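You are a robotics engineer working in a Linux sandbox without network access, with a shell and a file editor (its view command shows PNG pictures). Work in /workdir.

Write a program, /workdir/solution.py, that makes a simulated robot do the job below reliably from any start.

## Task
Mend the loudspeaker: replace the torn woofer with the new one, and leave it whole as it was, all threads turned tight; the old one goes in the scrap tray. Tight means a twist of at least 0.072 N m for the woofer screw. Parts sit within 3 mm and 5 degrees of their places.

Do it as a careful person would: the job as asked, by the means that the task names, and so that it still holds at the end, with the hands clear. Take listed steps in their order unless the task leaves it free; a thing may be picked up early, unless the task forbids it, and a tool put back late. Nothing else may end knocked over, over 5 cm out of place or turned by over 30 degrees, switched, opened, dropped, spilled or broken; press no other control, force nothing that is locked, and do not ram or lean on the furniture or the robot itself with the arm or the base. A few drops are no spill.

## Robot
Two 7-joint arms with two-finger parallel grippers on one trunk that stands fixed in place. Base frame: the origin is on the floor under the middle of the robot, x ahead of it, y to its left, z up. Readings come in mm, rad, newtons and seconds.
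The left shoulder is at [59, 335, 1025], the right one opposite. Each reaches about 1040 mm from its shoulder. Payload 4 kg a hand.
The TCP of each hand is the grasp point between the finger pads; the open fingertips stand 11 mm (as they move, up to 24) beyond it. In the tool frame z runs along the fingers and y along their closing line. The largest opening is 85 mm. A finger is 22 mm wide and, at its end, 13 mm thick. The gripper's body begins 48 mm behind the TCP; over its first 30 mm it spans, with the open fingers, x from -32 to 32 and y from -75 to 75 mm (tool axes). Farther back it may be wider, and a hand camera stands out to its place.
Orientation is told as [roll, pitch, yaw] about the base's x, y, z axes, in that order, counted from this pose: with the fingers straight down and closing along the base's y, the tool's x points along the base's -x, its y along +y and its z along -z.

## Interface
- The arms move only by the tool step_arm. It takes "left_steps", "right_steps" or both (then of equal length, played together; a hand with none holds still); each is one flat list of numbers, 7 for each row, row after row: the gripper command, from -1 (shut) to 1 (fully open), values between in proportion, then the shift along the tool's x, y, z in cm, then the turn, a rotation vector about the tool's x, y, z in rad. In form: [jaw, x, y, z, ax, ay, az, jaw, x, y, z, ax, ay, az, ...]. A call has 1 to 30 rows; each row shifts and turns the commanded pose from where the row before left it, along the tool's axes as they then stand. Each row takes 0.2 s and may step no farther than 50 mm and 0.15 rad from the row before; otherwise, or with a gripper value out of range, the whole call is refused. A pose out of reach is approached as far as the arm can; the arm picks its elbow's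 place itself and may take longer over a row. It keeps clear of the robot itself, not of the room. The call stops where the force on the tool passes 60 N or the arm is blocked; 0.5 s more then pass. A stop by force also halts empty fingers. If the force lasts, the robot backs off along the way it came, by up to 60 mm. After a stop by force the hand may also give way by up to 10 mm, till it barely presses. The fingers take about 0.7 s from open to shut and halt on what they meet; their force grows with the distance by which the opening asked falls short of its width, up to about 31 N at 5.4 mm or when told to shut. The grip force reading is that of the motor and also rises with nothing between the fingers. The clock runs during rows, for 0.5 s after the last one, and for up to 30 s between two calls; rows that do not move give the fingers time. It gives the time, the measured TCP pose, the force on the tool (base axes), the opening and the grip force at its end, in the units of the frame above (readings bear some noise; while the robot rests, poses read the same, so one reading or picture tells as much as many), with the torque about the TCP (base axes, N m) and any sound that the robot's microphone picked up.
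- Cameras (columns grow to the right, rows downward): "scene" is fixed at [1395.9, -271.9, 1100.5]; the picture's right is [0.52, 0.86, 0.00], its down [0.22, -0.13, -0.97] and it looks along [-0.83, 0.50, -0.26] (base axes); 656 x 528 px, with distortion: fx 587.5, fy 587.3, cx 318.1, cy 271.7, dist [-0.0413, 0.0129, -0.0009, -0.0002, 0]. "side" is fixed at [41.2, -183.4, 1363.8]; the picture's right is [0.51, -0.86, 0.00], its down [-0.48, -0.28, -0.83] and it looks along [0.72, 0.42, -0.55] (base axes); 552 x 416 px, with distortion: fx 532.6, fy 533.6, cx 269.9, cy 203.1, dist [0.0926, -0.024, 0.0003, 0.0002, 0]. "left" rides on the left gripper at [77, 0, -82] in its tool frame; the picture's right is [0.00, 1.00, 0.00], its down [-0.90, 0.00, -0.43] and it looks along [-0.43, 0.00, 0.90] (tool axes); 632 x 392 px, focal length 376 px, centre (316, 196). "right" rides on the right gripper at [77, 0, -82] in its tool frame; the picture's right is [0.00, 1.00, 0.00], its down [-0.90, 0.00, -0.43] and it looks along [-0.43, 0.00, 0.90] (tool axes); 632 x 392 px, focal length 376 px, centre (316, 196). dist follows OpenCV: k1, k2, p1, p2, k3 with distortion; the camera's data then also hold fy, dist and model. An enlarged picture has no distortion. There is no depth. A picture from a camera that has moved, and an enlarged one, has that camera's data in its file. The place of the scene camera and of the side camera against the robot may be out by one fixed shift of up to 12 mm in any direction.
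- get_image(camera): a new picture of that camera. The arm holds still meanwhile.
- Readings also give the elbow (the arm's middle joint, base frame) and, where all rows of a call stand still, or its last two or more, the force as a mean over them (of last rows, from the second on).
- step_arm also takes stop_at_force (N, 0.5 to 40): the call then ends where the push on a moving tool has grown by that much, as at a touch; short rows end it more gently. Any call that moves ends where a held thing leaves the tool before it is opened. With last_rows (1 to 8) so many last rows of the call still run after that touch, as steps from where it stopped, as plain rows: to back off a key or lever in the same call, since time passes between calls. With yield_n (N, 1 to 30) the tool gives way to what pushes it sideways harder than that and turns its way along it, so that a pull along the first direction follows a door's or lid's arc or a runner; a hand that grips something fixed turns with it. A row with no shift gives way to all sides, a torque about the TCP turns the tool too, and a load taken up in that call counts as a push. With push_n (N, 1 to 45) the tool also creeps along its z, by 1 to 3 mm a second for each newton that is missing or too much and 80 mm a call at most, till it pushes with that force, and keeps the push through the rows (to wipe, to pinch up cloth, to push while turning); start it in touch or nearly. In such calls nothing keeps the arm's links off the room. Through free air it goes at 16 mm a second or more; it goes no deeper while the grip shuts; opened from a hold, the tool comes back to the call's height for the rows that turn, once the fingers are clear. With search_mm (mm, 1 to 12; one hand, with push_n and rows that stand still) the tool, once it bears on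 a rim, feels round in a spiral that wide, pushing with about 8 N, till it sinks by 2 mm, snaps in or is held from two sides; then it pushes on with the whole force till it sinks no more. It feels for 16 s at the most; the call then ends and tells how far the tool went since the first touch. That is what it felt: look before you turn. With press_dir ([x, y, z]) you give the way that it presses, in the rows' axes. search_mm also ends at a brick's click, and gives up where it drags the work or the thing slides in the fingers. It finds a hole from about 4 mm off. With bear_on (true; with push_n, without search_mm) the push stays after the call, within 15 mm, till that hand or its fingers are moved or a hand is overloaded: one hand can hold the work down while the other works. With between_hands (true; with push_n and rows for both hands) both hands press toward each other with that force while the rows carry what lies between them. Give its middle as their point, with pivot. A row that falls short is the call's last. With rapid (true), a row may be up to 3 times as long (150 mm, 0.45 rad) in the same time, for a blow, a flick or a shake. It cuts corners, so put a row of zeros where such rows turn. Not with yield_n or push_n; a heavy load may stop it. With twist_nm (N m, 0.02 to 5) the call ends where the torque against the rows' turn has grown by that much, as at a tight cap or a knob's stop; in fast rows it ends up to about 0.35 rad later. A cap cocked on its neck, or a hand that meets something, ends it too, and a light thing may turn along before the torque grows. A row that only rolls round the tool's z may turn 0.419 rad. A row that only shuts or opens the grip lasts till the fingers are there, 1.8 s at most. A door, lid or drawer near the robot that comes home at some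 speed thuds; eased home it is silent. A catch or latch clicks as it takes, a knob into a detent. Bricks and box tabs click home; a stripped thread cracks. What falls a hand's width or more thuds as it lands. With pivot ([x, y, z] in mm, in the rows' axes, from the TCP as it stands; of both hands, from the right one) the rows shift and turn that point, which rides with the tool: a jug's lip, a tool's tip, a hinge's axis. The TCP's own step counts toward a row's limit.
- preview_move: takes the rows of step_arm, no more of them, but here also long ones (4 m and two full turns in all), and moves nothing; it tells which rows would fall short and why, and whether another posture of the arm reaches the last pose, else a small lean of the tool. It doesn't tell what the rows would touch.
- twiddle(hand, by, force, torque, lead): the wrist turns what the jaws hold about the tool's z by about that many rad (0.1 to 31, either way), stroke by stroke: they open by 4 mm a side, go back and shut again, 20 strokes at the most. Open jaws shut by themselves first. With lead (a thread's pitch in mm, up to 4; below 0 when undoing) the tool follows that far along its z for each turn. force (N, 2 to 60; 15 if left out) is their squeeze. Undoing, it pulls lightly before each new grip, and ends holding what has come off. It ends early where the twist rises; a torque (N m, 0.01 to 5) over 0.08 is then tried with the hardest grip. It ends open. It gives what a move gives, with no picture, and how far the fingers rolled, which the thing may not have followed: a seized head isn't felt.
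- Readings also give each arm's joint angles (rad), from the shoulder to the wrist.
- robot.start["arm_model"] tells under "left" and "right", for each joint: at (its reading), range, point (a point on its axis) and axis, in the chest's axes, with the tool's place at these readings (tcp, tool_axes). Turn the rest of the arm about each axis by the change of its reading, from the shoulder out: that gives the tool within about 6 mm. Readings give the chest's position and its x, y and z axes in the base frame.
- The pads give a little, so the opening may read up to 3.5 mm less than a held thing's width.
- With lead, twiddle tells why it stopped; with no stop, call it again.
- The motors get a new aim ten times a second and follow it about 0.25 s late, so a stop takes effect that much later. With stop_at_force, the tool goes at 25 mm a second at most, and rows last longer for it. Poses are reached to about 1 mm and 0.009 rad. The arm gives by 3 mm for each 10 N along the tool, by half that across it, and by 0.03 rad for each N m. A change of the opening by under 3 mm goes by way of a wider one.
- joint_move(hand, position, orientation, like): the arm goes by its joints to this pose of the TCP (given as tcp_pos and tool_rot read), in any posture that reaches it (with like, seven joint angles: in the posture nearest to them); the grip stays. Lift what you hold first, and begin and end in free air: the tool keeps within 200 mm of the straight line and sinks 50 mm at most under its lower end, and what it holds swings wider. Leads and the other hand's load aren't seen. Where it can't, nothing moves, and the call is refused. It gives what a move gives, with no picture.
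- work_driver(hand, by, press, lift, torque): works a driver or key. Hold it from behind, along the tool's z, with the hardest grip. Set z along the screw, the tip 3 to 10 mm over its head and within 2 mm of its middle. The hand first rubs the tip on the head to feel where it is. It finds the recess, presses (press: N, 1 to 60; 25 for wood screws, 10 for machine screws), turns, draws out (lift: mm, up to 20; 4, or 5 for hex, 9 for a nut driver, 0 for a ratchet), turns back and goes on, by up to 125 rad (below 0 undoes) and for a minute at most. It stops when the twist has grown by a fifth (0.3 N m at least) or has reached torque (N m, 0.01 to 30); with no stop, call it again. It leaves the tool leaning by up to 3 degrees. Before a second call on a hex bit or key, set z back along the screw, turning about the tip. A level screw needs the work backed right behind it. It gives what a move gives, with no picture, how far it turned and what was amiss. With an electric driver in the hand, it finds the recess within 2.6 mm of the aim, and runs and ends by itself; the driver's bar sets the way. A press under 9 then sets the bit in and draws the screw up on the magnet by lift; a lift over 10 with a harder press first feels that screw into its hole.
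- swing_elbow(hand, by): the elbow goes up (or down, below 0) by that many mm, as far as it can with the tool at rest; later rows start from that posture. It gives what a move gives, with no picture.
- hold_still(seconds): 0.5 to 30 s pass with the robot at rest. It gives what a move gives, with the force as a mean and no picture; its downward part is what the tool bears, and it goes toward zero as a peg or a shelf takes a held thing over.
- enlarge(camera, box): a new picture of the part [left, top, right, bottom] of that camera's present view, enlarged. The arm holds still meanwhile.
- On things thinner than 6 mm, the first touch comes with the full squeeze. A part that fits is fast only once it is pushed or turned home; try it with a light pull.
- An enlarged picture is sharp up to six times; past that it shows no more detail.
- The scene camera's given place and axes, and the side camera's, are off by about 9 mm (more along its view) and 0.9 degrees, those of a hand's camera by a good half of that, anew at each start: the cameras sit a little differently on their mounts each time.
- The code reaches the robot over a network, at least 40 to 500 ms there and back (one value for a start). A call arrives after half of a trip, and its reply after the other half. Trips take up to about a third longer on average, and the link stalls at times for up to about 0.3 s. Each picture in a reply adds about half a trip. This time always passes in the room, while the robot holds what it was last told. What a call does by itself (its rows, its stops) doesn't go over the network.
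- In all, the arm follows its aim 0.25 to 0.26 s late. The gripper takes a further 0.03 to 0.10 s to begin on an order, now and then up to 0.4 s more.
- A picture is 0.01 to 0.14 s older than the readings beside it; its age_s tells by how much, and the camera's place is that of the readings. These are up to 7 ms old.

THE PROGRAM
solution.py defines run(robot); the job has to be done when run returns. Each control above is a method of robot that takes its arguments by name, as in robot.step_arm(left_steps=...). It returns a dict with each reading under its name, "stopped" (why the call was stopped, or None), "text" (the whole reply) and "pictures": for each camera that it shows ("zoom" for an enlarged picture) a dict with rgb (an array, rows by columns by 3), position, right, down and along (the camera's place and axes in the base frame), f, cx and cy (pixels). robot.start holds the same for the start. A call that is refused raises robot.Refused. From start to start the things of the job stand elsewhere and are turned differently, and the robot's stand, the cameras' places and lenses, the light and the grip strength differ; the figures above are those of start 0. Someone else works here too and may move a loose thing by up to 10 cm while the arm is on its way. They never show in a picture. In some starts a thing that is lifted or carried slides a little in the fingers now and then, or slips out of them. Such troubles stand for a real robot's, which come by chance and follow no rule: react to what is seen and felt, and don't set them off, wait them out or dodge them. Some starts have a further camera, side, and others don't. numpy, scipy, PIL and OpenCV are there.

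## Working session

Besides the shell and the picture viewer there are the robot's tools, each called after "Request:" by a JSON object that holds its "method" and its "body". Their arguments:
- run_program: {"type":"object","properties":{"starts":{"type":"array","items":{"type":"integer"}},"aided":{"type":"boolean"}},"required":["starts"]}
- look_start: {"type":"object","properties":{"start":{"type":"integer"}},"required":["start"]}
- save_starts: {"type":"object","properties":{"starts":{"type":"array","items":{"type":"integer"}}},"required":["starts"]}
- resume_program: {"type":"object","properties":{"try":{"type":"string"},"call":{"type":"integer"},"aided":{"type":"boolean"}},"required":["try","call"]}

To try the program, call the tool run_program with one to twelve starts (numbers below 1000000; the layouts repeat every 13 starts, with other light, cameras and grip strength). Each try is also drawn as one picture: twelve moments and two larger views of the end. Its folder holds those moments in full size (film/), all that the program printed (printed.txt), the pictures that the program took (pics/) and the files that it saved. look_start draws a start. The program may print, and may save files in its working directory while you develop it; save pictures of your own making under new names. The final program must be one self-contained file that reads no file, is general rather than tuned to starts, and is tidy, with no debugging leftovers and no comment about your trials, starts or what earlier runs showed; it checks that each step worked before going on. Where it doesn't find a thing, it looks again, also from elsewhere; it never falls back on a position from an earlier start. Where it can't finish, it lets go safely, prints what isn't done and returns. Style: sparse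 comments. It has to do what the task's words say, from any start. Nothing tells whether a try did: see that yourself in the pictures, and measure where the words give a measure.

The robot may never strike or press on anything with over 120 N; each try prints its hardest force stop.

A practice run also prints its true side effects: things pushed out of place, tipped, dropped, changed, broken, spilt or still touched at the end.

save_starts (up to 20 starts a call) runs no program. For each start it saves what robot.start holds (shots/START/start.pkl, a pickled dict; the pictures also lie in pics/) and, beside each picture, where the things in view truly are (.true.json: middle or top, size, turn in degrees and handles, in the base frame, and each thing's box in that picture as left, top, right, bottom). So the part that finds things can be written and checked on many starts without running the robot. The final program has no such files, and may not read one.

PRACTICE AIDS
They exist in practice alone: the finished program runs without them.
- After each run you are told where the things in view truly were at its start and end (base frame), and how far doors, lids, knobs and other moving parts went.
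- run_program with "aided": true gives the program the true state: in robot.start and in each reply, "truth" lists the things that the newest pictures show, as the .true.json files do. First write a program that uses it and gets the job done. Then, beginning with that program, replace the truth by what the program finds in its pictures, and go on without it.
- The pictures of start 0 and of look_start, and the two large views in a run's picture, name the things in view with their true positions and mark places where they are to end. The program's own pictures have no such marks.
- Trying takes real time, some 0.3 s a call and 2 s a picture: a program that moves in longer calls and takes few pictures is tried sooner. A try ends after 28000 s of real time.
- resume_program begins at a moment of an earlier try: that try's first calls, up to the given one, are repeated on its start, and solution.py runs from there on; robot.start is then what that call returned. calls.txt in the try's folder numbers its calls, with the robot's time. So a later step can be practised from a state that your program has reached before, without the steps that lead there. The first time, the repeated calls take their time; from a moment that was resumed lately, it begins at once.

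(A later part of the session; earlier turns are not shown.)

```bash
cd /workdir; sed -n 1,420p src/d_job.py
```

```text
class Job:
    LOOKOUTS = [(0, 0), (0, -150), (-110, -40), (130, -20), (0, 130), (130, -170), (-110, -190)]
    CALIBRATION = [(15, 0, 0, 280, 316, 90), (15, 15, 0, 175, 316, 120), (15, -20, 0, 200, 500, 70),
                   (60, 0, 20, 280, 110, 90), (100, 15, 0, 190, 130, 100), (100, -20, 0, 280, 316, 230),
                   (150, 0, -20, 270, 530, 110), (190, 10, 0, 165, 316, 60), (190, -20, 0, 260, 200, 170)]
    HEAD_IN_HAND = np.array([4.5, 0.0, 17.5])
    HAND_REST = np.array([430.0, 200.0, 1150.0]), attitude(0.3)
    HELPER_REST = np.array([350.0, -430.0, 1150.0]), attitude(-1.0)

    def __init__(self, robot):
        self.robot = robot
        self.hand, self.helper = Arm(robot, 'left', 1), Arm(robot, 'right', -1)
        self.mount, self.table = Mount(), 740.0
        self.cabinet = self.dock = self.tip = self.driver_axes = self.scrap = None
        self.green_side, self.was_inward = 1, None
        self.heads = {corner: (*corner, LOOSE_HEAD) for corner in CORNERS}
        self.leftmost = self.hand.aim[0][1] + 70

    # Looking

    def picture(self):
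        return View(self.robot.get_image(camera='left')['pictures']['left'], self.mount)

    def enlarged(self, point, reach):
        (position, R), mount, lens = self.hand.pose(), self.mount, self.robot.start['pictures']['left']
        v = (CAMERA_AXES.T @ (R.T @ (point - position) - mount.seat) - mount.shift) @ rot(mount.turn)
        size = np.array(lens['rgb'].shape[1::-1])
        half = np.clip(reach * lens['f'] / v[2], 33, size.min() / 2)
        column, row = np.clip([lens['cx'], lens['cy']] + lens['f'] * v[:2] / v[2], half, size - half)
        box = [int(column - half), int(row - half), int(column + half), int(row + half)]
        return View(self.robot.enlarge(camera='left', box=box)['pictures']['zoom'], self.mount)

    @staticmethod
    def viewpoint(point, R, distance, column=316, row=120):
        """The hand's pose from which point shows at that pixel."""
        ray = CAMERA_AXES @ [(column - 316) / 376, (row - 196) / 376, 1]
        return point - R @ (CAMERA_AT + distance * ray / np.linalg.norm(ray)), R

    def travel(self, pose, point=FINGERTIPS, clear=255, slack=15):
        """Go to a pose with point at least that high above the table on the way."""
        hand, z, (position, R) = self.hand, self.table + clear, pose
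        over = position + max(0.0, z - (position + R @ point)[2]) * UP
        hand.go(hand.above(point, z), hand.reachable(over, R, point), hand.reachable(position, R, point), slack=slack)

    def overhead(self, point, lean=15, turn=0.0):
        """An attitude with the camera on the far side, from where it looks nearly straight down."""
        toward = radial(point) + turn
        return attitude(toward + np.pi, lean * DEG, toward)

    def scan(self, name, near, height, find):
        """Look from one place after another round near, till find gives the thing's place."""
        for dx, dy in self.LOOKOUTS:
            middle = np.array([near[0] + dx, min(near[1] + dy, self.leftmost), self.table + height])
            far = apart(middle, SHOULDER)
            if far > 730 and height < CABINET_HEIGHT:
                pose = self.viewpoint(middle, self.overhead(middle, 28), 350)
            else:
                R = attitude(radial(middle) + 0.5, max(-15, (far - 520) / 10) * DEG)
                pose = self.viewpoint(middle, R, 480 - 0.75 * height, row=150)
            self.travel(pose, slack=200)
            place = find(self.picture(), middle)
            if place:
                return place
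        raise Trouble(f'{name} is nowhere to be seen')

    def scan_for(self, name, near, height, outline, yaws, grain, enough):
        def find(view, middle):
            place = view.search(outline, middle, 330 - 0.6 * height, yaws, grain)
            return place if place.support > enough else None

        return self.scan(name, near, height, find)

    def spot(self, view, outline, place, enough, yaws, grain=2.0):
        """The place in view of a thing last seen at place, which may have been moved since; else None."""
        found = view.settle(outline, place, (4, 1.5, 1))
        if found.support < enough:
            found = view.search(outline, place.origin, 130, yaws, grain)
        return found if found.support >= enough else None

    def find_cabinet(self, outline=CABINET, overhead=False):
        yaws = np.arange(0, 360, 6) * DEG
        for attempt in range(4):
            if self.cabinet is None or attempt > 1 and not self.hand.holding:
                self.cabinet = self.scan_for('the loudspeaker', (620, 70), CABINET_HEIGHT, outline, yaws, 3, 0.5)
            middle = self.cabinet.at(0, 40)
            if self.hand.holding == 'driver':
                R = self.upright(radial(middle) + 0.4 + 0.1 * attempt)
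                position, R = self.viewpoint(middle, R, 340, 505, 100)
                position[2] = max(position[2], middle[2] + 45 - (R @ self.tip)[2])
                self.travel((position, R), self.tip, CABINET_HEIGHT + 45, slack=60)
            else:
                R = self.overhead(middle) if overhead else attitude(radial(middle) + 0.5, 14 * DEG)
                self.travel(self.viewpoint(middle, R, 250 + 40 * attempt), clear=CABINET_HEIGHT + 70, slack=60)
            view = self.picture()
            found = self.spot(view, outline, self.cabinet, 0.4, yaws)
            if found:
                moved, self.cabinet = apart(found.origin, self.cabinet.origin), found
                if moved < 25:
                    return view
        raise Trouble('the loudspeaker cannot be made out')

    def cabinet_stayed(self, view):
        """Follow the cabinet's small shifts in a view that shows only a part of it."""
        old, new = self.cabinet, view.settle(BOX, self.cabinet, (4, 1.5, 1))
        if new.support < 0.07 or apart(new.origin, old.origin) > 3:
            return False
        share = min(0.5, new.support)
        self.cabinet = Place(old.origin + share * (new.origin - old.origin), old.yaw + share * (new.yaw - old.yaw))
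        return True

    def find_driver(self):
        """The driver stands in its block and shows a white cross on its red top."""
        def find(view, middle):
            rgb, points = view.from_above(middle, 260, 1.0)
            red = np.nan_to_num(rgb[..., 0] - 1.7 * rgb[..., 1] - 10) > 0
            ring = np.float32([[9 < np.hypot(x, y) < 13 for x in range(-13, 14)] for y in range(-13, 14)])
            pale = np.nan_to_num(rgb[..., 1])
            score = cv2.blur(pale, (5, 5)) - cv2.filter2D(pale, -1, ring / ring.sum())
            score *= cv2.filter2D(np.float32(red), -1, ring / ring.sum()) > 0.9
            if score.max() < 30:
                return None
            best = points.reshape(-1, 3)[score.argmax()]
            place = self.enlarged(best, 35).search(CROSS, best, 8, np.arange(0, 90, 15) * DEG, 0.5)
            return place if place.support > 0.7 else None

        place = self.scan('the electric driver', (370, 190), BLOCK_HEIGHT - HOLE_DEPTH + DRIVER_LENGTH, find)
        self.dock = Place(level(place.origin, self.table + BLOCK_HEIGHT), wrap(place.yaw, np.pi / 2))
        return place.origin

    def calibrate(self):
        """Find the camera's true seat and the table's height from several views of the cross on the driver."""
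        for _ in range(3):
            self.mount = Mount()
            cross, sights, levers, gaps = self.find_driver(), [], [], []
            for yaw, tilt, roll, distance, column, row in self.CALIBRATION:
                R = rot((radial(cross) + 0.35 + yaw * DEG) * UP) @ rot(-tilt * DEG * Y) @ rot(roll * DEG * X) @ FLIP
                self.hand.go(self.viewpoint(cross, R, distance, column, row), slack=60)
                view = self.enlarged(cross, 35)
                levers.append(np.c_[view.tool_axes, -X, -Y])
                gaps.append(view.eye - self.hand.pose()[0])
                place = view.search(CROSS, cross, 25, np.arange(0, 90, 15) * DEG, 0.5)
                if place.support > 0.7:
                    sights.append((view, (view.pixel(place.origin) - view.centre) / view.f))

            def misses(n):
                seen = [((n[6:] - v.eye) @ v.axes - n[:3]) @ rot(n[3:6]) for v, _ in sights]
                errors = [p[:2] - slope * p[2] for p, (_, slope) in zip(seen, sights)]
                return np.concatenate(errors + [n[:3] / 40, n[3:6] / 0.08])

            result = least_squares(misses, [0, 0, 0, 0, 0, 0, *cross], x_scale='jac')
            if len(sights) >= 8 and abs(result.fun[:-6]).max() < 0.7:
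                told = least_squares(lambda n: np.ravel(levers @ n - gaps), [*CAMERA_AT, 0, 0], loss='soft_l1',
                                     f_scale=0.2).x
                self.mount = Mount(told[:3], level(told[3:], 0), result.x[:3], result.x[3:6])
                cross = result.x[6:] + self.mount.bias
                self.table = cross[2] - DRIVER_LENGTH + HOLE_DEPTH - BLOCK_HEIGHT
                self.dock = Place(level(cross, self.table + BLOCK_HEIGHT), self.dock.yaw)
                return
        raise Trouble("the hand's camera could not be calibrated")

    # Moving

    def get_ready(self):
        """Both arms go to rest with their elbows up, the right one first."""
        for arm, (position, R) in (self.helper, self.HELPER_REST), (self.hand, self.HAND_REST):
            arm.go(arm.above(ZERO, 1130))
            like = [-arm.sense * radial(position, arm.shoulder), 0.3, 0, 1.3, 0, 1.5, 2.4]
            arm.reading = self.robot.joint_move(hand=arm.side, position=position.tolist(), like=like,
                                                orientation=rotvec(R @ FLIP).tolist())
            arm.aim = arm.pose()

    def room(self, position, R):
        """How far the hand in that pose keeps from the things on the table and from the arm's limits."""
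        balls = position + HAND_BALLS[:, :3] @ R.T
        boxes = [(self.cabinet, (0, 40, 0), (75, 115)), (self.dock, (42, 0, 0), (95, 35)),
                 (self.dock, (0, 0, 156), (22, 26)), (self.dock, (84, 0, 126), (15, 15))]
        roll = self.hand.yaw_and_swing(position, R)[0] - radial(position)
        gaps = [self.hand.spare_reach(position, R), 100 * (roll - 0.2)]
        for place, top, half in boxes:
            offsets = (balls - place.origin) @ place.R - top
            outside = np.maximum(0, np.c_[abs(offsets[:, :2]) - half, offsets[:, 2]])
            gaps += list(np.linalg.norm(outside, axis=1) - HAND_BALLS[:, 3])
        return min(gaps)

    def roomiest(self, attitudes, *targets):
        """The first attitude that leaves room with the fingertips at those targets, else the one that leaves most."""
        return max(attitudes, key=lambda R: min(12, *(self.room(target - R @ FINGERTIPS, R) for target in targets)))

    def feed(self, point, goal, R, height, slack, force):
        """Lower a held thing's point from that height to goal, trying a little aside wherever it stops short."""
        hand = self.hand
        for offset in around(0.8, 13):
            hand.put(point, goal - offset + height * UP, R, 0.4)
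            hand.feel(-(height + 1) * UP, force, 1.2)
            if hand.at(point)[2] < goal[2] + slack:
                return True
            hand.go(hand.above(point, goal[2] + height), step=4)
        return False

    # The driver

    def upright(self, yaw):
        """The hand's attitude at that yaw that holds the driver straight up."""
        return rot((yaw + np.pi) * UP) @ self.driver_axes.T

    def measure_driver(self, view):
        tip, R = view.in_room(self.tip, self.driver_axes)
        grip = tip + DRIVER_GRIP * R[:, 2]
        guesses = [(slide, tilt) for slide in (0, -8, 8, -16, 16, -24, -32) for tilt in (0, -7, 7, -14, 14, -22, 22)]
        for slide, tilt in sorted(guesses, key=lambda guess: np.hypot(*guess)):
            Q = R @ rot(tilt * DEG * Y)
            tip, Q, support = view.settle_free(PANEL, grip + (slide - DRIVER_GRIP) * Q[:, 2], Q, (4, 1.5, 0.7), 0.02)
            if support > 0.85:
                self.tip, self.driver_axes = view.in_hand(tip, Q)
                return
        self.hand.play()  # a fresh reading tells whether it has slipped out
        raise Trouble('the driver is not in the hand as it should be')

    def take_driver(self):
        """Grip the driver and raise it, its shaft still in the block."""
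        hand = self.hand
        for attempt in range(4):
            if attempt > 1:
                self.find_driver()
            R = attitude(self.dock.yaw + np.pi, 24 * DEG)
            tip = self.dock.at(z=-HOLE_DEPTH)
            hand.set_jaw(70)
            self.travel((tip + (DRIVER_LENGTH + 27) * UP, R))
            tip, axes, support = self.picture().settle_free(DRIVER, tip, self.dock.R, (6, 2, 0.7), 0.02)
            if support < 0.7:
                continue
            grip = tip + DRIVER_GRIP * axes[:, 2]
            self.dock = Place(level(tip + HOLE_DEPTH * axes[:, 2], self.dock.origin[2]), bearing(axes[:, 0]))
            R = attitude(self.dock.yaw + np.pi, 24 * DEG)
            hand.go((grip + 46 * UP, R))
            if hand.feel(-44 * UP, 5, 5):
                continue
            hand.put(ZERO, grip, R, 0.7, 3)
            if not 38 < hand.grip(0, 5) < 47:
                hand.grip(70)
                continue
            hand.holding = 'driver'
            position, R = hand.pose()
            self.tip, self.driver_axes = R.T @ (tip - position), R.T @ axes
            hand.rise(HOLE_DEPTH - 25, 12)
            return
        raise Trouble('the driver could not be taken')

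    def turn_in_dock(self, yaw):
        self.measure_driver(self.picture())
        now = wrap(bearing(self.hand.aim[1] @ -self.driver_axes[:, 0]) - np.pi / 2) + np.pi / 2
        turns = [self.upright(angle) for angle in np.linspace(now, yaw, 2 + int(abs(yaw - now) / 0.12))]
        self.hand.go(*[(self.dock.at(z=-25) - R @ self.tip, R) for R in turns])

    def draw_driver(self):
        hand = self.hand
        hand.go(hand.above(self.tip, self.dock.origin[2] + 30), step=12)
        hand.go((self.dock.at(30, -90, 30) - hand.aim[1] @ self.tip, None), step=25)

    def dock_driver(self):
        """Bring the driver's shaft into its hole."""
        hand = self.hand
        for attempt, reach in enumerate((10, 30, 110, 30)):
            R = self.upright(self.dock.yaw + np.pi)
            position, R = self.viewpoint(self.dock.origin, R, 310 + 30 * (attempt % 3), 150, 50)
            position[2] = max(position[2], self.dock.origin[2] + 40 - (R @ self.tip)[2])
            self.travel((position, R), self.tip, CABINET_HEIGHT + 35)
            self.measure_driver(self.picture())
            hole = self.enlarged(self.dock.origin, 30 + reach).search(BLOCK_HOLE, self.dock.origin, reach, [0], 0.5)
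            if hole.support < 0.6:
                continue
            self.dock = Place(hole.origin, self.dock.yaw)
            R = self.upright(self.dock.yaw + np.pi)
            hand.go((hole.at(z=35) - R @ self.tip, R))
            self.measure_driver(self.picture())
            hand.put(self.tip, hole.at(z=3), self.upright(self.dock.yaw + np.pi), 0.6)
            if hand.feel(-28 * UP, 3, 2):
                hand.press(7, rest=2, search_mm=3)
            if hand.at(self.tip)[2] < hole.origin[2] - 20:
                hand.go(hand.above(self.tip, hole.origin[2] - 25), step=12)
                return
        raise Trouble('the driver could not be put back')

    def leave_driver(self):
        hand = self.hand
        self.turn_in_dock(self.dock.yaw + np.pi)
        hand.feel((28 - HOLE_DEPTH) * UP, 4, 4)
        hand.feel(-8 * UP, 3, 1.5)
        hand.release(68, 70)

    def green_shows(self):
        view = self.picture()
        self.measure_driver(view)
        tip, R = view.in_room(self.tip, self.driver_axes)
        for side in (1, -1):
            spots = np.array([[[0, side * y, BAR_HEIGHT + z] for y in range(24, 33)] for z in range(-6, 7, 2)])
            red, green, blue = np.nan_to_num(view.sample(view.pixel(tip + spots @ R.T))).transpose(2, 0, 1)
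            if np.mean(green > 1.3 * np.maximum(red, blue) + 5) > 0.2:
                self.green_side = side
                return True
        return False

    def set_way(self, inward):
        """The driver turns screws in while the green end of its bar is pushed in; the right hand pushes the bar."""
        hand, helper, push, R = self.hand, self.helper, heading(105 * DEG), attitude(-75 * DEG, 80 * DEG, 105 * DEG)
        for attempt in range(4):
            if self.green_shows() != inward:
                return
            side = self.green_side * (1 if inward or attempt % 2 else -1)
            self.turn_in_dock((15 if side > 0 else 195) * DEG)
            self.measure_driver(self.picture())
            bar = hand.at(self.tip + (BAR_HEIGHT - 5) * self.driver_axes[:, 2])
            outside = bar - 110 * push - R @ FINGERTIPS
            helper.set_jaw(0)
            helper.go((outside + 90 * UP, R), (outside, R))
            helper.put(FINGERTIPS, bar - 42 * push, R, 1.0, 2)
            helper.feel((17 + attempt) * push, 5, 1.5)
            helper.go((outside, R), (outside + 90 * UP, R), self.HELPER_REST)
        raise Trouble("the driver's bar could not be set")

    def seat_bit(self, corner, lowest, highest):
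        """Set the bit into the screw whose head stands between those heights."""
        hand = self.hand
        for attempt in range(3):
            if np.linalg.norm(self.tip) > DRIVER_GRIP + 15:
                self.dock_driver()
                self.leave_driver()
                self.take_driver()
                self.draw_driver()
            if attempt:
                self.measure_driver(self.find_cabinet())
            head = self.cabinet.at(*corner, highest)
            yaw = radial(head) + 0.5
            R = self.upright(yaw)
            self.travel((head + 14 * UP - R @ self.tip, R), self.tip, CABINET_HEIGHT + 35)
            for offset in around(1.0, 3):
                view = self.picture()
                self.measure_driver(view)
                if not self.cabinet_stayed(view):
                    break
                hand.put(self.tip, self.cabinet.at(*corner, highest + 4) + offset, self.upright(yaw), 0.8, 3)
                hand.press(3, rest=7)
                if self.bit_sits(corner, lowest, highest):
                    return
                hand.go(hand.above(self.tip, head[2] + 14), step=10)
        raise Trouble('the bit did not go into a screw')

    def bit_sits(self, corner, lowest, highest, within=2.6):
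        tip = self.cabinet.local(self.hand.at(self.tip))
        return apart(tip, corner) < within and lowest - 4.8 < tip[2] < highest - 1.2

    def draw_bit(self, unwind=0.0):
        hand = self.hand
        position, R = hand.aim[0], rot(unwind * UP) @ hand.aim[1]
        hand.go((position, R), (position, R), hand.reachable(position + 30 * UP, R, self.tip), step=7.5)

    def undo(self, corner):
        hand = self.hand
        for attempt in range(3):
            self.seat_bit(corner, TIGHT_HEAD, LOOSE_HEAD if attempt else TIGHT_HEAD)
            for rows in (20, 6, 6, 6):
                before = hand.at(self.tip)[2]
                hand.press(13, rest=rows)
                if hand.at(self.tip)[2] - before < 0.4:
                    break
            undone = self.bit_sits(corner, LOOSE_HEAD, LOOSE_HEAD + 2, 4.5)
            self.draw_bit()
            if undone:
                return
        raise Trouble('a screw did not come undone')

    def tighten(self, corner):
        """Run the screw down till the twist rises, then prove the twist once more: by hand, else by the motor."""
        hand = self.hand
        for attempt in range(4):
            self.seat_bit(corner, TIGHT_HEAD if attempt else LOOSE_HEAD, LOOSE_HEAD)
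            if self.bit_sits(corner, LOOSE_HEAD, LOOSE_HEAD):
                hand.press(12, rest=8)
            hand.twist(self.tip, -0.147, 0.005, 10, PROOF_TWIST)
            tight = self.bit_sits(corner, TIGHT_HEAD, TIGHT_HEAD, 4.5) and (
                hand.twist(self.tip, -0.29, 0.03, 4, PROOF_TWIST)
                or hand.twist(self.tip, -0.058, 0.004, 10, PROOF_TWIST))
            self.draw_bit(0.05)
            if tight:
                return
        raise Trouble('a screw did not come tight')

    # The screws

    def screw_attitude(self, head):
        """Beside the tweeter on the near side, the camera is swung away from the tool block."""
        x, y, _ = self.cabinet.local(head)
        return attitude(radial(head) + (1.2 if x < 0 and y > 60 else 0.5), 17 * DEG)

    def see_heads(self, near, reach=6):
        """The tops of upright screws within reach of that place, clearest first: bright rims round darker recesses."""
        view = self.enlarged(near, 14 + reach)
        rgb, points = view.from_above(near, reach + 4, 0.15)
        blue = cv2.GaussianBlur(np.nan_to_num(rgb[..., 2]), (0, 0), 1.5)
        radius = 0.15 * np.hypot(*np.mgrid[-24:25, -24:25])
        rim = cv2.erode(blue, np.uint8(abs(radius - 3.25) < 0.15))
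        recess, shine = (cv2.filter2D(blue, -1, part / part.sum()) for part in (radius < 2.3, abs(radius - 3.25) < 0.4))
        steel = shine > 0.42 * np.percentile(view.rgb[..., 2], 90)
        score = (rim - recess) / (rim + recess + 20) * steel * (np.linalg.norm(points - near, axis=2) < reach)
        peaks = (score > 0.01) & (score == cv2.dilate(score, np.ones((31, 31))))
        places = [view.settle(SCREW_HEAD, Place(point, 0), (0.3, 0.2)) for point in points[peaks]]
        merits = score[peaks] + [0.3 * place.support for place in places]
        return [places[k].origin for k in np.argsort(-merits) if merits[k] > 0.26]

    def pick_screw(self, spot):
        """Take the upright screw whose top is near that spot of the cabinet; gives its tip in the hand's axes."""
        hand = self.hand
        for attempt in range(6):
            hand.set_jaw(24)
            self.find_cabinet()
            head = self.cabinet.at(*spot)
            R = self.screw_attitude(head)
            self.travel((head + 14 * UP - R @ self.HEAD_IN_HAND, R), clear=CABINET_HEIGHT + 45)
            heads = self.see_heads(head, min(6 + 3 * attempt, 15))
            if not heads:
```

```bash
cd /workdir; sed -n 421,830p src/d_job.py
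```

```text
                if attempt > 1:
                    break
                continue
            head = heads[0]
            hand.put(self.HEAD_IN_HAND, head + 10 * UP, R, 1.5, 2)
            if hand.feel(-8 * UP, 3, 3):
                continue
            hand.put(self.HEAD_IN_HAND, head, R, 0.7)
            if 7.5 < hand.grip(0) < 10.5:
                hand.holding = 'screw'
                position, R = hand.pose()
                tip = R.T @ (head - SCREW_LENGTH * UP - position) * [1, 0, 1]
                with suppress(Slipped):
                    caught = hand.feel(12 * UP, 6, 3)
                    if caught:
                        hand.play(hand.turned(tip, 0.9, 0.08))
                        caught = hand.feel(12 * UP, 6, 3)
                    if not caught:
                        hand.go(hand.above(tip, self.cabinet.origin[2] + 22), step=15)
                        return tip
            self.release_screw()
        raise Slipped('a screw could not be picked up')

    def screw_lean(self, grip):
        """How the screw held at grip leans, as a turn from upright; none if that is slight or unclear."""
        view = self.enlarged(grip, 20)
        facing = rot(bearing(view.eye - grip) * UP)
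        fits = [view.settle_free(SCREW, grip + shift - SCREW_GRIP * R[:, 2], R, (0.9, 0.5, 0.25), 0.3)
                for R in (facing @ rot(tilt * DEG * Y) for tilt in (0, -11, 11)) for shift in around(1.5, 13)]
        _, R, support = max(fits, key=lambda fit: fit[2] - 0.5 * np.hypot(*fit[1][:2, 2]))
        lean = np.cross(UP, R[:, 2])
        return lean * (support > 0.6 and np.linalg.norm(lean) > 4 * DEG)

    def carry_screw(self, tip, spot):
        """Bring the screw over that spot of the cabinet; gives its tip, the spot's place and the hand's attitude."""
        goal = self.cabinet.at(*spot)
        R = self.screw_attitude(goal)
        self.travel((level(goal, self.cabinet.origin[2] + 10) - R @ tip, R), tip, CABINET_HEIGHT + 22)
        lean = rot(self.screw_lean(self.hand.at(tip) + SCREW_GRIP * UP))
        return tip + SCREW_GRIP * R.T @ (UP - lean @ UP), goal, lean.T @ R

    def release_screw(self):
        self.hand.release(24, 14, 7)

    def stand_screw(self, tip, corner):
        """Stand the held screw of that corner beside the tweeter."""
        hand = self.hand
        tip, spot, R = self.carry_screw(tip, PARKING[corner])
        hand.put(tip, spot + 5 * UP, R, 1.5, 2)
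        if not hand.feel(-11 * UP, 1.5, 0.7):
            raise Trouble('a screw could not be set down')
        self.release_screw()
        heads = self.see_heads(spot + SCREW_LENGTH * UP)
        if not heads:
            raise Slipped('the screw did not stay upright')
        self.heads[corner] = self.cabinet.local(heads[0])

    def park_screw(self, corner):
        try:
            self.stand_screw(self.pick_screw(self.heads[corner]), corner)
        except Slipped:
            self.recover_screw(corner)

    def insert_screw(self, corner):
        for _ in range(4):
            try:
                tip = self.pick_screw(self.heads[corner])
                tip, goal, R = self.carry_screw(tip, (*corner, LOOSE_HEAD - SCREW_LENGTH))
                if not self.feed(tip, goal, R, 9, 1.5, 1.5):
                    raise Trouble('a screw did not go into its hole')
            except Slipped:
                self.recover_screw(corner)
                continue
            self.release_screw()
            self.heads[corner] = (*corner, LOOSE_HEAD + 3)
            if any(apart(head, goal) < 1.8 for head in self.see_heads(goal + SCREW_LENGTH * UP)):
                return
        raise Trouble('a screw does not sit in its hole')

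    # A fallen screw

    def see_thread(self, near, reach):
        """What looks most like a lying screw within reach of that place: its thread's middle, x toward its tip."""
        view = self.enlarged(near, reach + 5)
        rgb, points = view.from_above(near, reach + 8, 0.2)
        ripple, inner, places = rgb.mean(2), np.s_[40:-40, 40:-40], []
        ripple = np.nan_to_num(ripple - cv2.blur(ripple, (5, 5)))
        ripple /= cv2.GaussianBlur(abs(ripple), (0, 0), 2) + 0.1
        for yaw in np.arange(0, 180, 10) * DEG:
            phase = 2 * np.pi / PITCH * points @ heading(yaw)
            power = np.hypot(*(cv2.GaussianBlur(ripple * wave(phase), (0, 0), 5) for wave in (np.sin, np.cos)))
            step = np.int32(np.round(17 * heading(yaw)[1::-1]))
            score = np.min([np.roll(power, k * step, (0, 1)) for k in (-1, 0, 1)], 0)
            score = cv2.GaussianBlur(score, (0, 0), 4)[inner]
            places.append(Place(points[inner].reshape(-1, 3)[score.argmax()], yaw, score.max()))
        thread = best_of(places)

        def facets(end):
            patch = np.array([[thread.at(end * x, y / 4) for y in range(-20, 21)] for x in (6.7, 7.7, 8.7)])
            return np.nansum(abs(np.diff(view.sample(view.pixel(patch)).mean(2))))

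        return Place(thread.origin, thread.yaw + np.pi * (facets(1) > facets(-1)), thread.support)

    def grip_lying_screw(self, point, target, R):
        """Bring that point of the fingers down to the surface at target and shut them on the screw's head."""
        hand = self.hand
        hand.set_jaw(18)
        self.travel((target + 24 * UP - R @ point, R), point, CABINET_HEIGHT + 70)
        hand.put(point, target + 18 * UP, R, 0.6)
        hand.feel(-22 * UP, 1.5, 0.8)
        if hand.at(point)[2] > target[2] + 6 or not 7.5 < hand.grip(0) < 10.5:
            hand.release(18, 20, 7)
            raise Slipped('a fallen screw could not be gripped')
        hand.holding = 'screw'

    def take_lying_screw(self, thread):
        """Lay the screw on a free corner and grip its head there aslant, as if it stood; gives its tip in the hand."""
        hand, goal = self.hand, Place(self.cabinet.at(-58, -58), self.cabinet.yaw + 45 * DEG)
        yaw = goal.yaw + np.pi / 2 + wrap(thread.yaw - goal.yaw - np.pi / 2, np.pi)
        self.grip_lying_screw(FINGERTIPS, thread.at(z=-5), attitude(yaw))
        R = attitude(yaw + goal.yaw - thread.yaw)
        self.travel((goal.at(z=12) - R @ FINGERTIPS, R), clear=CABINET_HEIGHT + 30)
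        hand.put(FINGERTIPS, goal.at(z=5), R, 1.0, 2)
        hand.feel(-9 * UP, 1.5, 0.8)
        hand.release(18, 20, 7)
        self.grip_lying_screw(FINGER_CORNER, goal.at(-6.5), attitude(goal.yaw + np.pi, 61 * DEG, goal.yaw))
        position, R = hand.pose()
        hand.rise(70)
        return R.T @ (goal.at(6, 0, 2) - position) * [1, 0, 1]

    def take_stray_screw(self, corner):
        """Search the cabinet's top for a screw that lies or stands astray; gives its tip in the hand's axes."""
        last = self.hand.at(FINGERTIPS)
        self.find_cabinet(overhead=True)
        others = [self.cabinet.at(*spot) for key, spot in self.heads.items() if key != corner]
        tiles = [self.cabinet.at(x, y, 5) for x in range(-57, 58, 38) for y in range(-55, 136, 38)]
        for tile in sorted(tiles, key=lambda tile: apart(tile, last)):
            self.travel(self.viewpoint(tile, self.overhead(tile), 200), clear=CABINET_HEIGHT + 45, slack=60)
            thread = self.see_thread(self.see_thread(tile, 21).origin, 6)
            if thread.support > 0.2 and min(apart(thread.origin, other) for other in others) > 7:
                return self.take_lying_screw(thread)
            for head in self.see_heads(tile + 10 * UP, 28):
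                if min(apart(head, other) for other in others) > 8:
                    spot = self.cabinet.local(head)[:2]
                    return self.pick_screw((*spot, LOOSE_HEAD if apart(spot, corner) < 6 else SCREW_LENGTH))
        raise Trouble('a fallen screw is nowhere to be seen')

    def recover_screw(self, corner):
        for _ in range(6):
            with suppress(Slipped):
                return self.stand_screw(self.take_stray_screw(corner), corner)
        raise Trouble('a fallen screw could not be stood up again')

    # The woofers

    def woofer_stands(self, view, place):
        """A standing woofer shows its blue cone, at the height that fits what is under it."""
        x, y, z = self.cabinet.local(place.origin)
        ground = 0 if abs(x) < 75 and abs(y - 40) < 115 else -CABINET_HEIGHT
        height = FLANGE if np.hypot(x, y) < 8 else ground + WOOFER_HEIGHT
        red, _, blue = view.sample(view.pixel(place.origin + 0.8 * CONE[None, :, :3])).T
        return abs(z - height) < 5 and np.mean(blue > 1.15 * red) > 0.4

    def find_woofer(self, near):
        """Find a stray woofer on the table or on the loudspeaker, and tip it upright if it lies on its side."""
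        def wanted(place):
            if self.scrap is None:
                return self.cabinet.local(place.origin)[0] > -110
            return apart(place.origin, self.scrap) > 110

        def find(view, middle):
            def places(outline, heights, yaws):
                spots = [level(middle + offset, self.table + z) for offset in around(85, 13) for z in heights]
                return filter(wanted, (view.search(outline, spot, 62, yaws, 2.5) for spot in spots))

            heights = WOOFER_HEIGHT, CABINET_HEIGHT + FLANGE, CABINET_HEIGHT + WOOFER_HEIGHT
            standing = best_of((place for place in places(CONE, heights, [0]) if self.woofer_stands(view, place)), 0.4)
            return standing or best_of(places(LYING_WOOFER, [LYING_HEIGHT], np.arange(0, 360, 10) * DEG), 0.45)

        for _ in range(4):
            place = self.scan('the woofer', near, WOOFER_HEIGHT, find)
            if place.origin[2] > self.table + LYING_HEIGHT + 1:
                return place
            self.tip_upright(place)
            near = place.at(-65)
        raise Trouble('the woofer could not be set upright')

    def tip_upright(self, lying):
        """Push the upper edge of the flange back over the magnet; the plug passes between the fingers."""
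        hand, start, end = self.hand, lying.at(8, 0, 27), lying.at(-52, 0, 27)
        R = self.roomiest([attitude(lying.yaw + turn * DEG, lean * DEG, lying.yaw + toward * DEG)
                           for lean in (0, 15) for toward in range(0, 360, 90) for turn in (0, 180)], start, end)
        hand.set_jaw(34)
        self.travel((start + 40 * UP - R @ FINGERTIPS, R))
        if not hand.feel(-40 * UP, 3, 4):
            hand.feel(end - start, 8, 4)
        hand.rise(40)

    def lift_woofer(self, outline, place, attitude_for):
        """Take a woofer by its plug; gives its middle and axes in the hand's axes."""
        hand, yaws = self.hand, np.arange(0, 90, 6) * DEG
        for attempt in range(6):
            R = self.roomiest([rot(turn * DEG * UP) @ attitude_for(place) for turn in (0, 90, -90)], place.origin)
            hand.set_jaw(34)
            self.travel((place.at(z=36 + 60 * (attempt % 2)) - R @ FINGERTIPS, R))
            view = self.picture()
            found = best_of([self.spot(view, outline, Place(place.at(z=z), place.yaw), 0.45, yaws) for z in (0, 3.5)])
            if not found:
                if attempt:
                    place = self.find_woofer(place.origin)
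                continue
            moved, place = apart(found.origin, place.origin), found
            if moved > 6:
                continue
            hand.go((place.at(z=24) - R @ FINGERTIPS, R), step=15)
            if hand.feel(-20 * UP, 4, 4):
                continue
            hand.put(FINGERTIPS, place.at(z=2), R, 0.6, 3)
            if not 16 < hand.grip(0) < 23:
                hand.grip(34)
                continue
            hand.holding = 'woofer'
            position, R = hand.pose()
            held = R.T @ (place.origin - position), R.T @ place.R
            if hand.feel(12 * UP, 14, 3):
                raise Trouble('the woofer does not come free')
            hand.rise(50, 10)
            return held
        raise Trouble('the woofer could not be taken')

    def measure_woofer(self, view, held):
        origin, R, support = view.settle_free(WOOFER, *view.in_room(*held), (5, 1.5, 0.7), 0.05)
        if support < 0.4:
            raise Slipped('the woofer is not in the hand as it should be')
        return view.in_hand(origin, R)

    def carry(self, point, target, R):
        z = self.table + CABINET_HEIGHT + SCREW_LENGTH + WOOFER_HEIGHT + 18
        self.hand.go(self.hand.above(point, z), (level(target, z) - R @ point, R), step=25)

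    def set_down(self):
        """Lower whatever is held till it touches, and let go of it."""
        hand = self.hand
        if hand.holding:
            hand.feel((self.table - hand.at(FINGERTIPS)[2]) * UP, 3, 3)
        hand.release(min(85, hand.read('width') + 15), 20)

    def lay_in_tray(self, held, tray):
        hand = self.hand
        for _ in range(3):
            goal = level(tray.origin - 18 * heading(radial(tray.origin)), self.table + TRAY_FLOOR + WOOFER_HEIGHT)
            R = self.overhead(goal, 28)
            self.carry(held[0], goal, R)
            hand.go((goal + 70 * UP - R @ held[0], R), step=25)
            found = self.spot(self.picture(), TRAY, tray, 0.25, np.arange(0, 90, 6) * DEG, 3)
            if found and apart(found.origin, tray.origin) < 15:
                hand.feel(-62 * UP, 4, 5)
                hand.feel(-14 * UP, 3, 2)
                hand.release(34, 45)
                return
            tray = found or tray
        raise Trouble('the scrap tray cannot be made out')

    def scrap_old_woofer(self):
        hand, yaws = self.hand, np.arange(0, 90, 6) * DEG
        tray = self.scan_for('the scrap tray', self.cabinet.origin + [190, -20, 0], TRAY_HEIGHT, TRAY, yaws, 3, 0.45)
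        self.find_cabinet(overhead=True)
        old = Place(self.cabinet.at(z=FLANGE), self.cabinet.yaw)
        for _ in range(3):
            with suppress(Slipped):
                self.lay_in_tray(self.lift_woofer(CONE, old, lambda place: self.overhead(place.origin, 28)), tray)
            near = hand.at(FINGERTIPS)
            hand.set_jaw(85)
            self.travel(self.viewpoint(tray.origin, self.overhead(tray.origin, 28), 350), slack=200)
            view = self.picture()
            tray = self.spot(view, TRAY, tray, 0.25, yaws, 3) or tray
            red, _, blue = view.from_above(tray.origin, 62, 2)[0].T
            if np.mean(red < 1.45 * blue) > 0.1:
                self.scrap = tray.origin
                return
            self.find_cabinet(BOX, overhead=True)
            old = self.find_woofer(near)
        raise Trouble('the torn woofer could not be brought to the tray')

    def seat_woofer(self, held):
        hand, nominal = self.hand, self.overhead(self.cabinet.origin)

        def square(held):
            yaw = bearing(nominal @ held[1][:, 0])
            return rot((yaw + wrap(self.cabinet.yaw - yaw, np.pi / 2)) * UP) @ held[1].T

        for attempt in range(4):
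            self.carry(held[0], self.cabinet.origin, square(held))
            view = self.picture()
            held = self.measure_woofer(view, held)
            found = self.spot(view, BOX, self.cabinet, 0.25, self.cabinet.yaw + np.arange(-30, 31, 5) * DEG)
            if not found or apart(found.origin, self.cabinet.origin) > 2:
                self.cabinet = found or self.cabinet
                continue
            goal, R = self.cabinet.at(z=FLANGE), square(held)
            hand.put(held[0], goal + (WOOFER_HEIGHT + 5) * UP, R, 1.0, 2)
            if hand.feel((6 - WOOFER_HEIGHT) * UP, 3, 4):
                continue
            if self.feed(held[0], goal, R, 5, 0.6 + 0.15 * attempt, 2):
                hand.release(34, 45)
                return
        raise Trouble('the new woofer did not go into its seat')

    def fit_new_woofer(self):
        yaws = np.arange(0, 90, 6) * DEG
        self.find_cabinet(OPEN_CABINET, overhead=True)
        new = self.scan_for('the new woofer', self.cabinet.origin - [220, 50, 0], WOOFER_HEIGHT, WOOFER, yaws, 2, 0.7)

        def attitude_for(place):
            return self.overhead(self.cabinet.origin, turn=wrap(place.yaw - self.cabinet.yaw, np.pi / 2))

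        for attempt in range(4):
            with suppress(Slipped):
                self.seat_woofer(self.lift_woofer(WOOFER, new, attitude_for))
                view = self.find_cabinet(overhead=True)
                cone = view.settle(CONE, Place(self.cabinet.at(z=FLANGE), 0))
                centred = cone.support > 0.4 and apart(cone.origin, self.cabinet.origin) < 1.5 + 0.2 * attempt
                if centred and self.woofer_stands(view, cone):
                    return
            near = self.hand.at(FINGERTIPS)
            self.set_down()
            self.find_cabinet(BOX, overhead=True)
            new = self.find_woofer(near)
        raise Trouble('the new woofer does not sit in its place')

    # The whole job

    def find_bearings(self):
        self.get_ready()
        self.calibrate()

    def drive_screws(self, inward, drive):
        """Work the four screws crosswise."""
        corners = list(CORNERS)
        for _ in range(3):
            with suppress(Slipped):
                self.find_cabinet()
                self.take_driver()
                if self.was_inward is None:
                    self.was_inward = not self.green_shows()
                self.set_way(inward)
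                self.draw_driver()
                while corners:
                    drive(corners[0])
                    corners.pop(0)
                return
        raise Trouble('the driver keeps slipping out of the hand')

    def put_back_driver(self):
        """Leave the driver in its block, its bar set as it was."""
        for _ in range(3):
            with suppress(Slipped):
                if self.hand.holding:
                    self.dock_driver()
                else:
                    self.take_driver()
                self.set_way(self.was_inward)
                self.leave_driver()
                return
        raise Trouble('the driver keeps slipping out of the hand')

    def undo_screws(self):
        self.drive_screws(False, self.undo)

    def take_out_screws(self):
        for corner in PARKING:
            self.park_screw(corner)

    def put_in_screws(self):
        for corner in reversed(PARKING):
            self.insert_screw(corner)

    def tighten_screws(self):
        self.drive_screws(True, self.tighten)

    def let_go(self):
        """Put down whatever is held and take both hands clear."""
        hand, helper = self.hand, self.helper
        with suppress(Exception):
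            helper.go(helper.above(ZERO, 1000), self.HELPER_REST)
        with suppress(Exception):
            if hand.holding == 'driver':
                self.dock_driver()
                self.leave_driver()
        with suppress(Exception):
            self.set_down()
        with suppress(Exception):
            hand.go(hand.above(FINGERTIPS, self.table + 270), slack=200)


def run(robot):
    job = Job(robot)
    steps = [job.find_bearings, job.undo_screws, job.put_back_driver, job.take_out_screws, job.scrap_old_woofer,
             job.fit_new_woofer, job.put_in_screws, job.tighten_screws, job.put_back_driver]
    try:
        while steps:
            steps[0]()
            steps.pop(0)
        print('done: the new woofer is in, its screws are tight and the torn one is in the scrap tray')
    except Exception as trouble:
        print(f'stopped: {trouble}. Not done:', ', '.join(step.__name__.replace('_', ' ') for step in steps))
    job.let_go()
```

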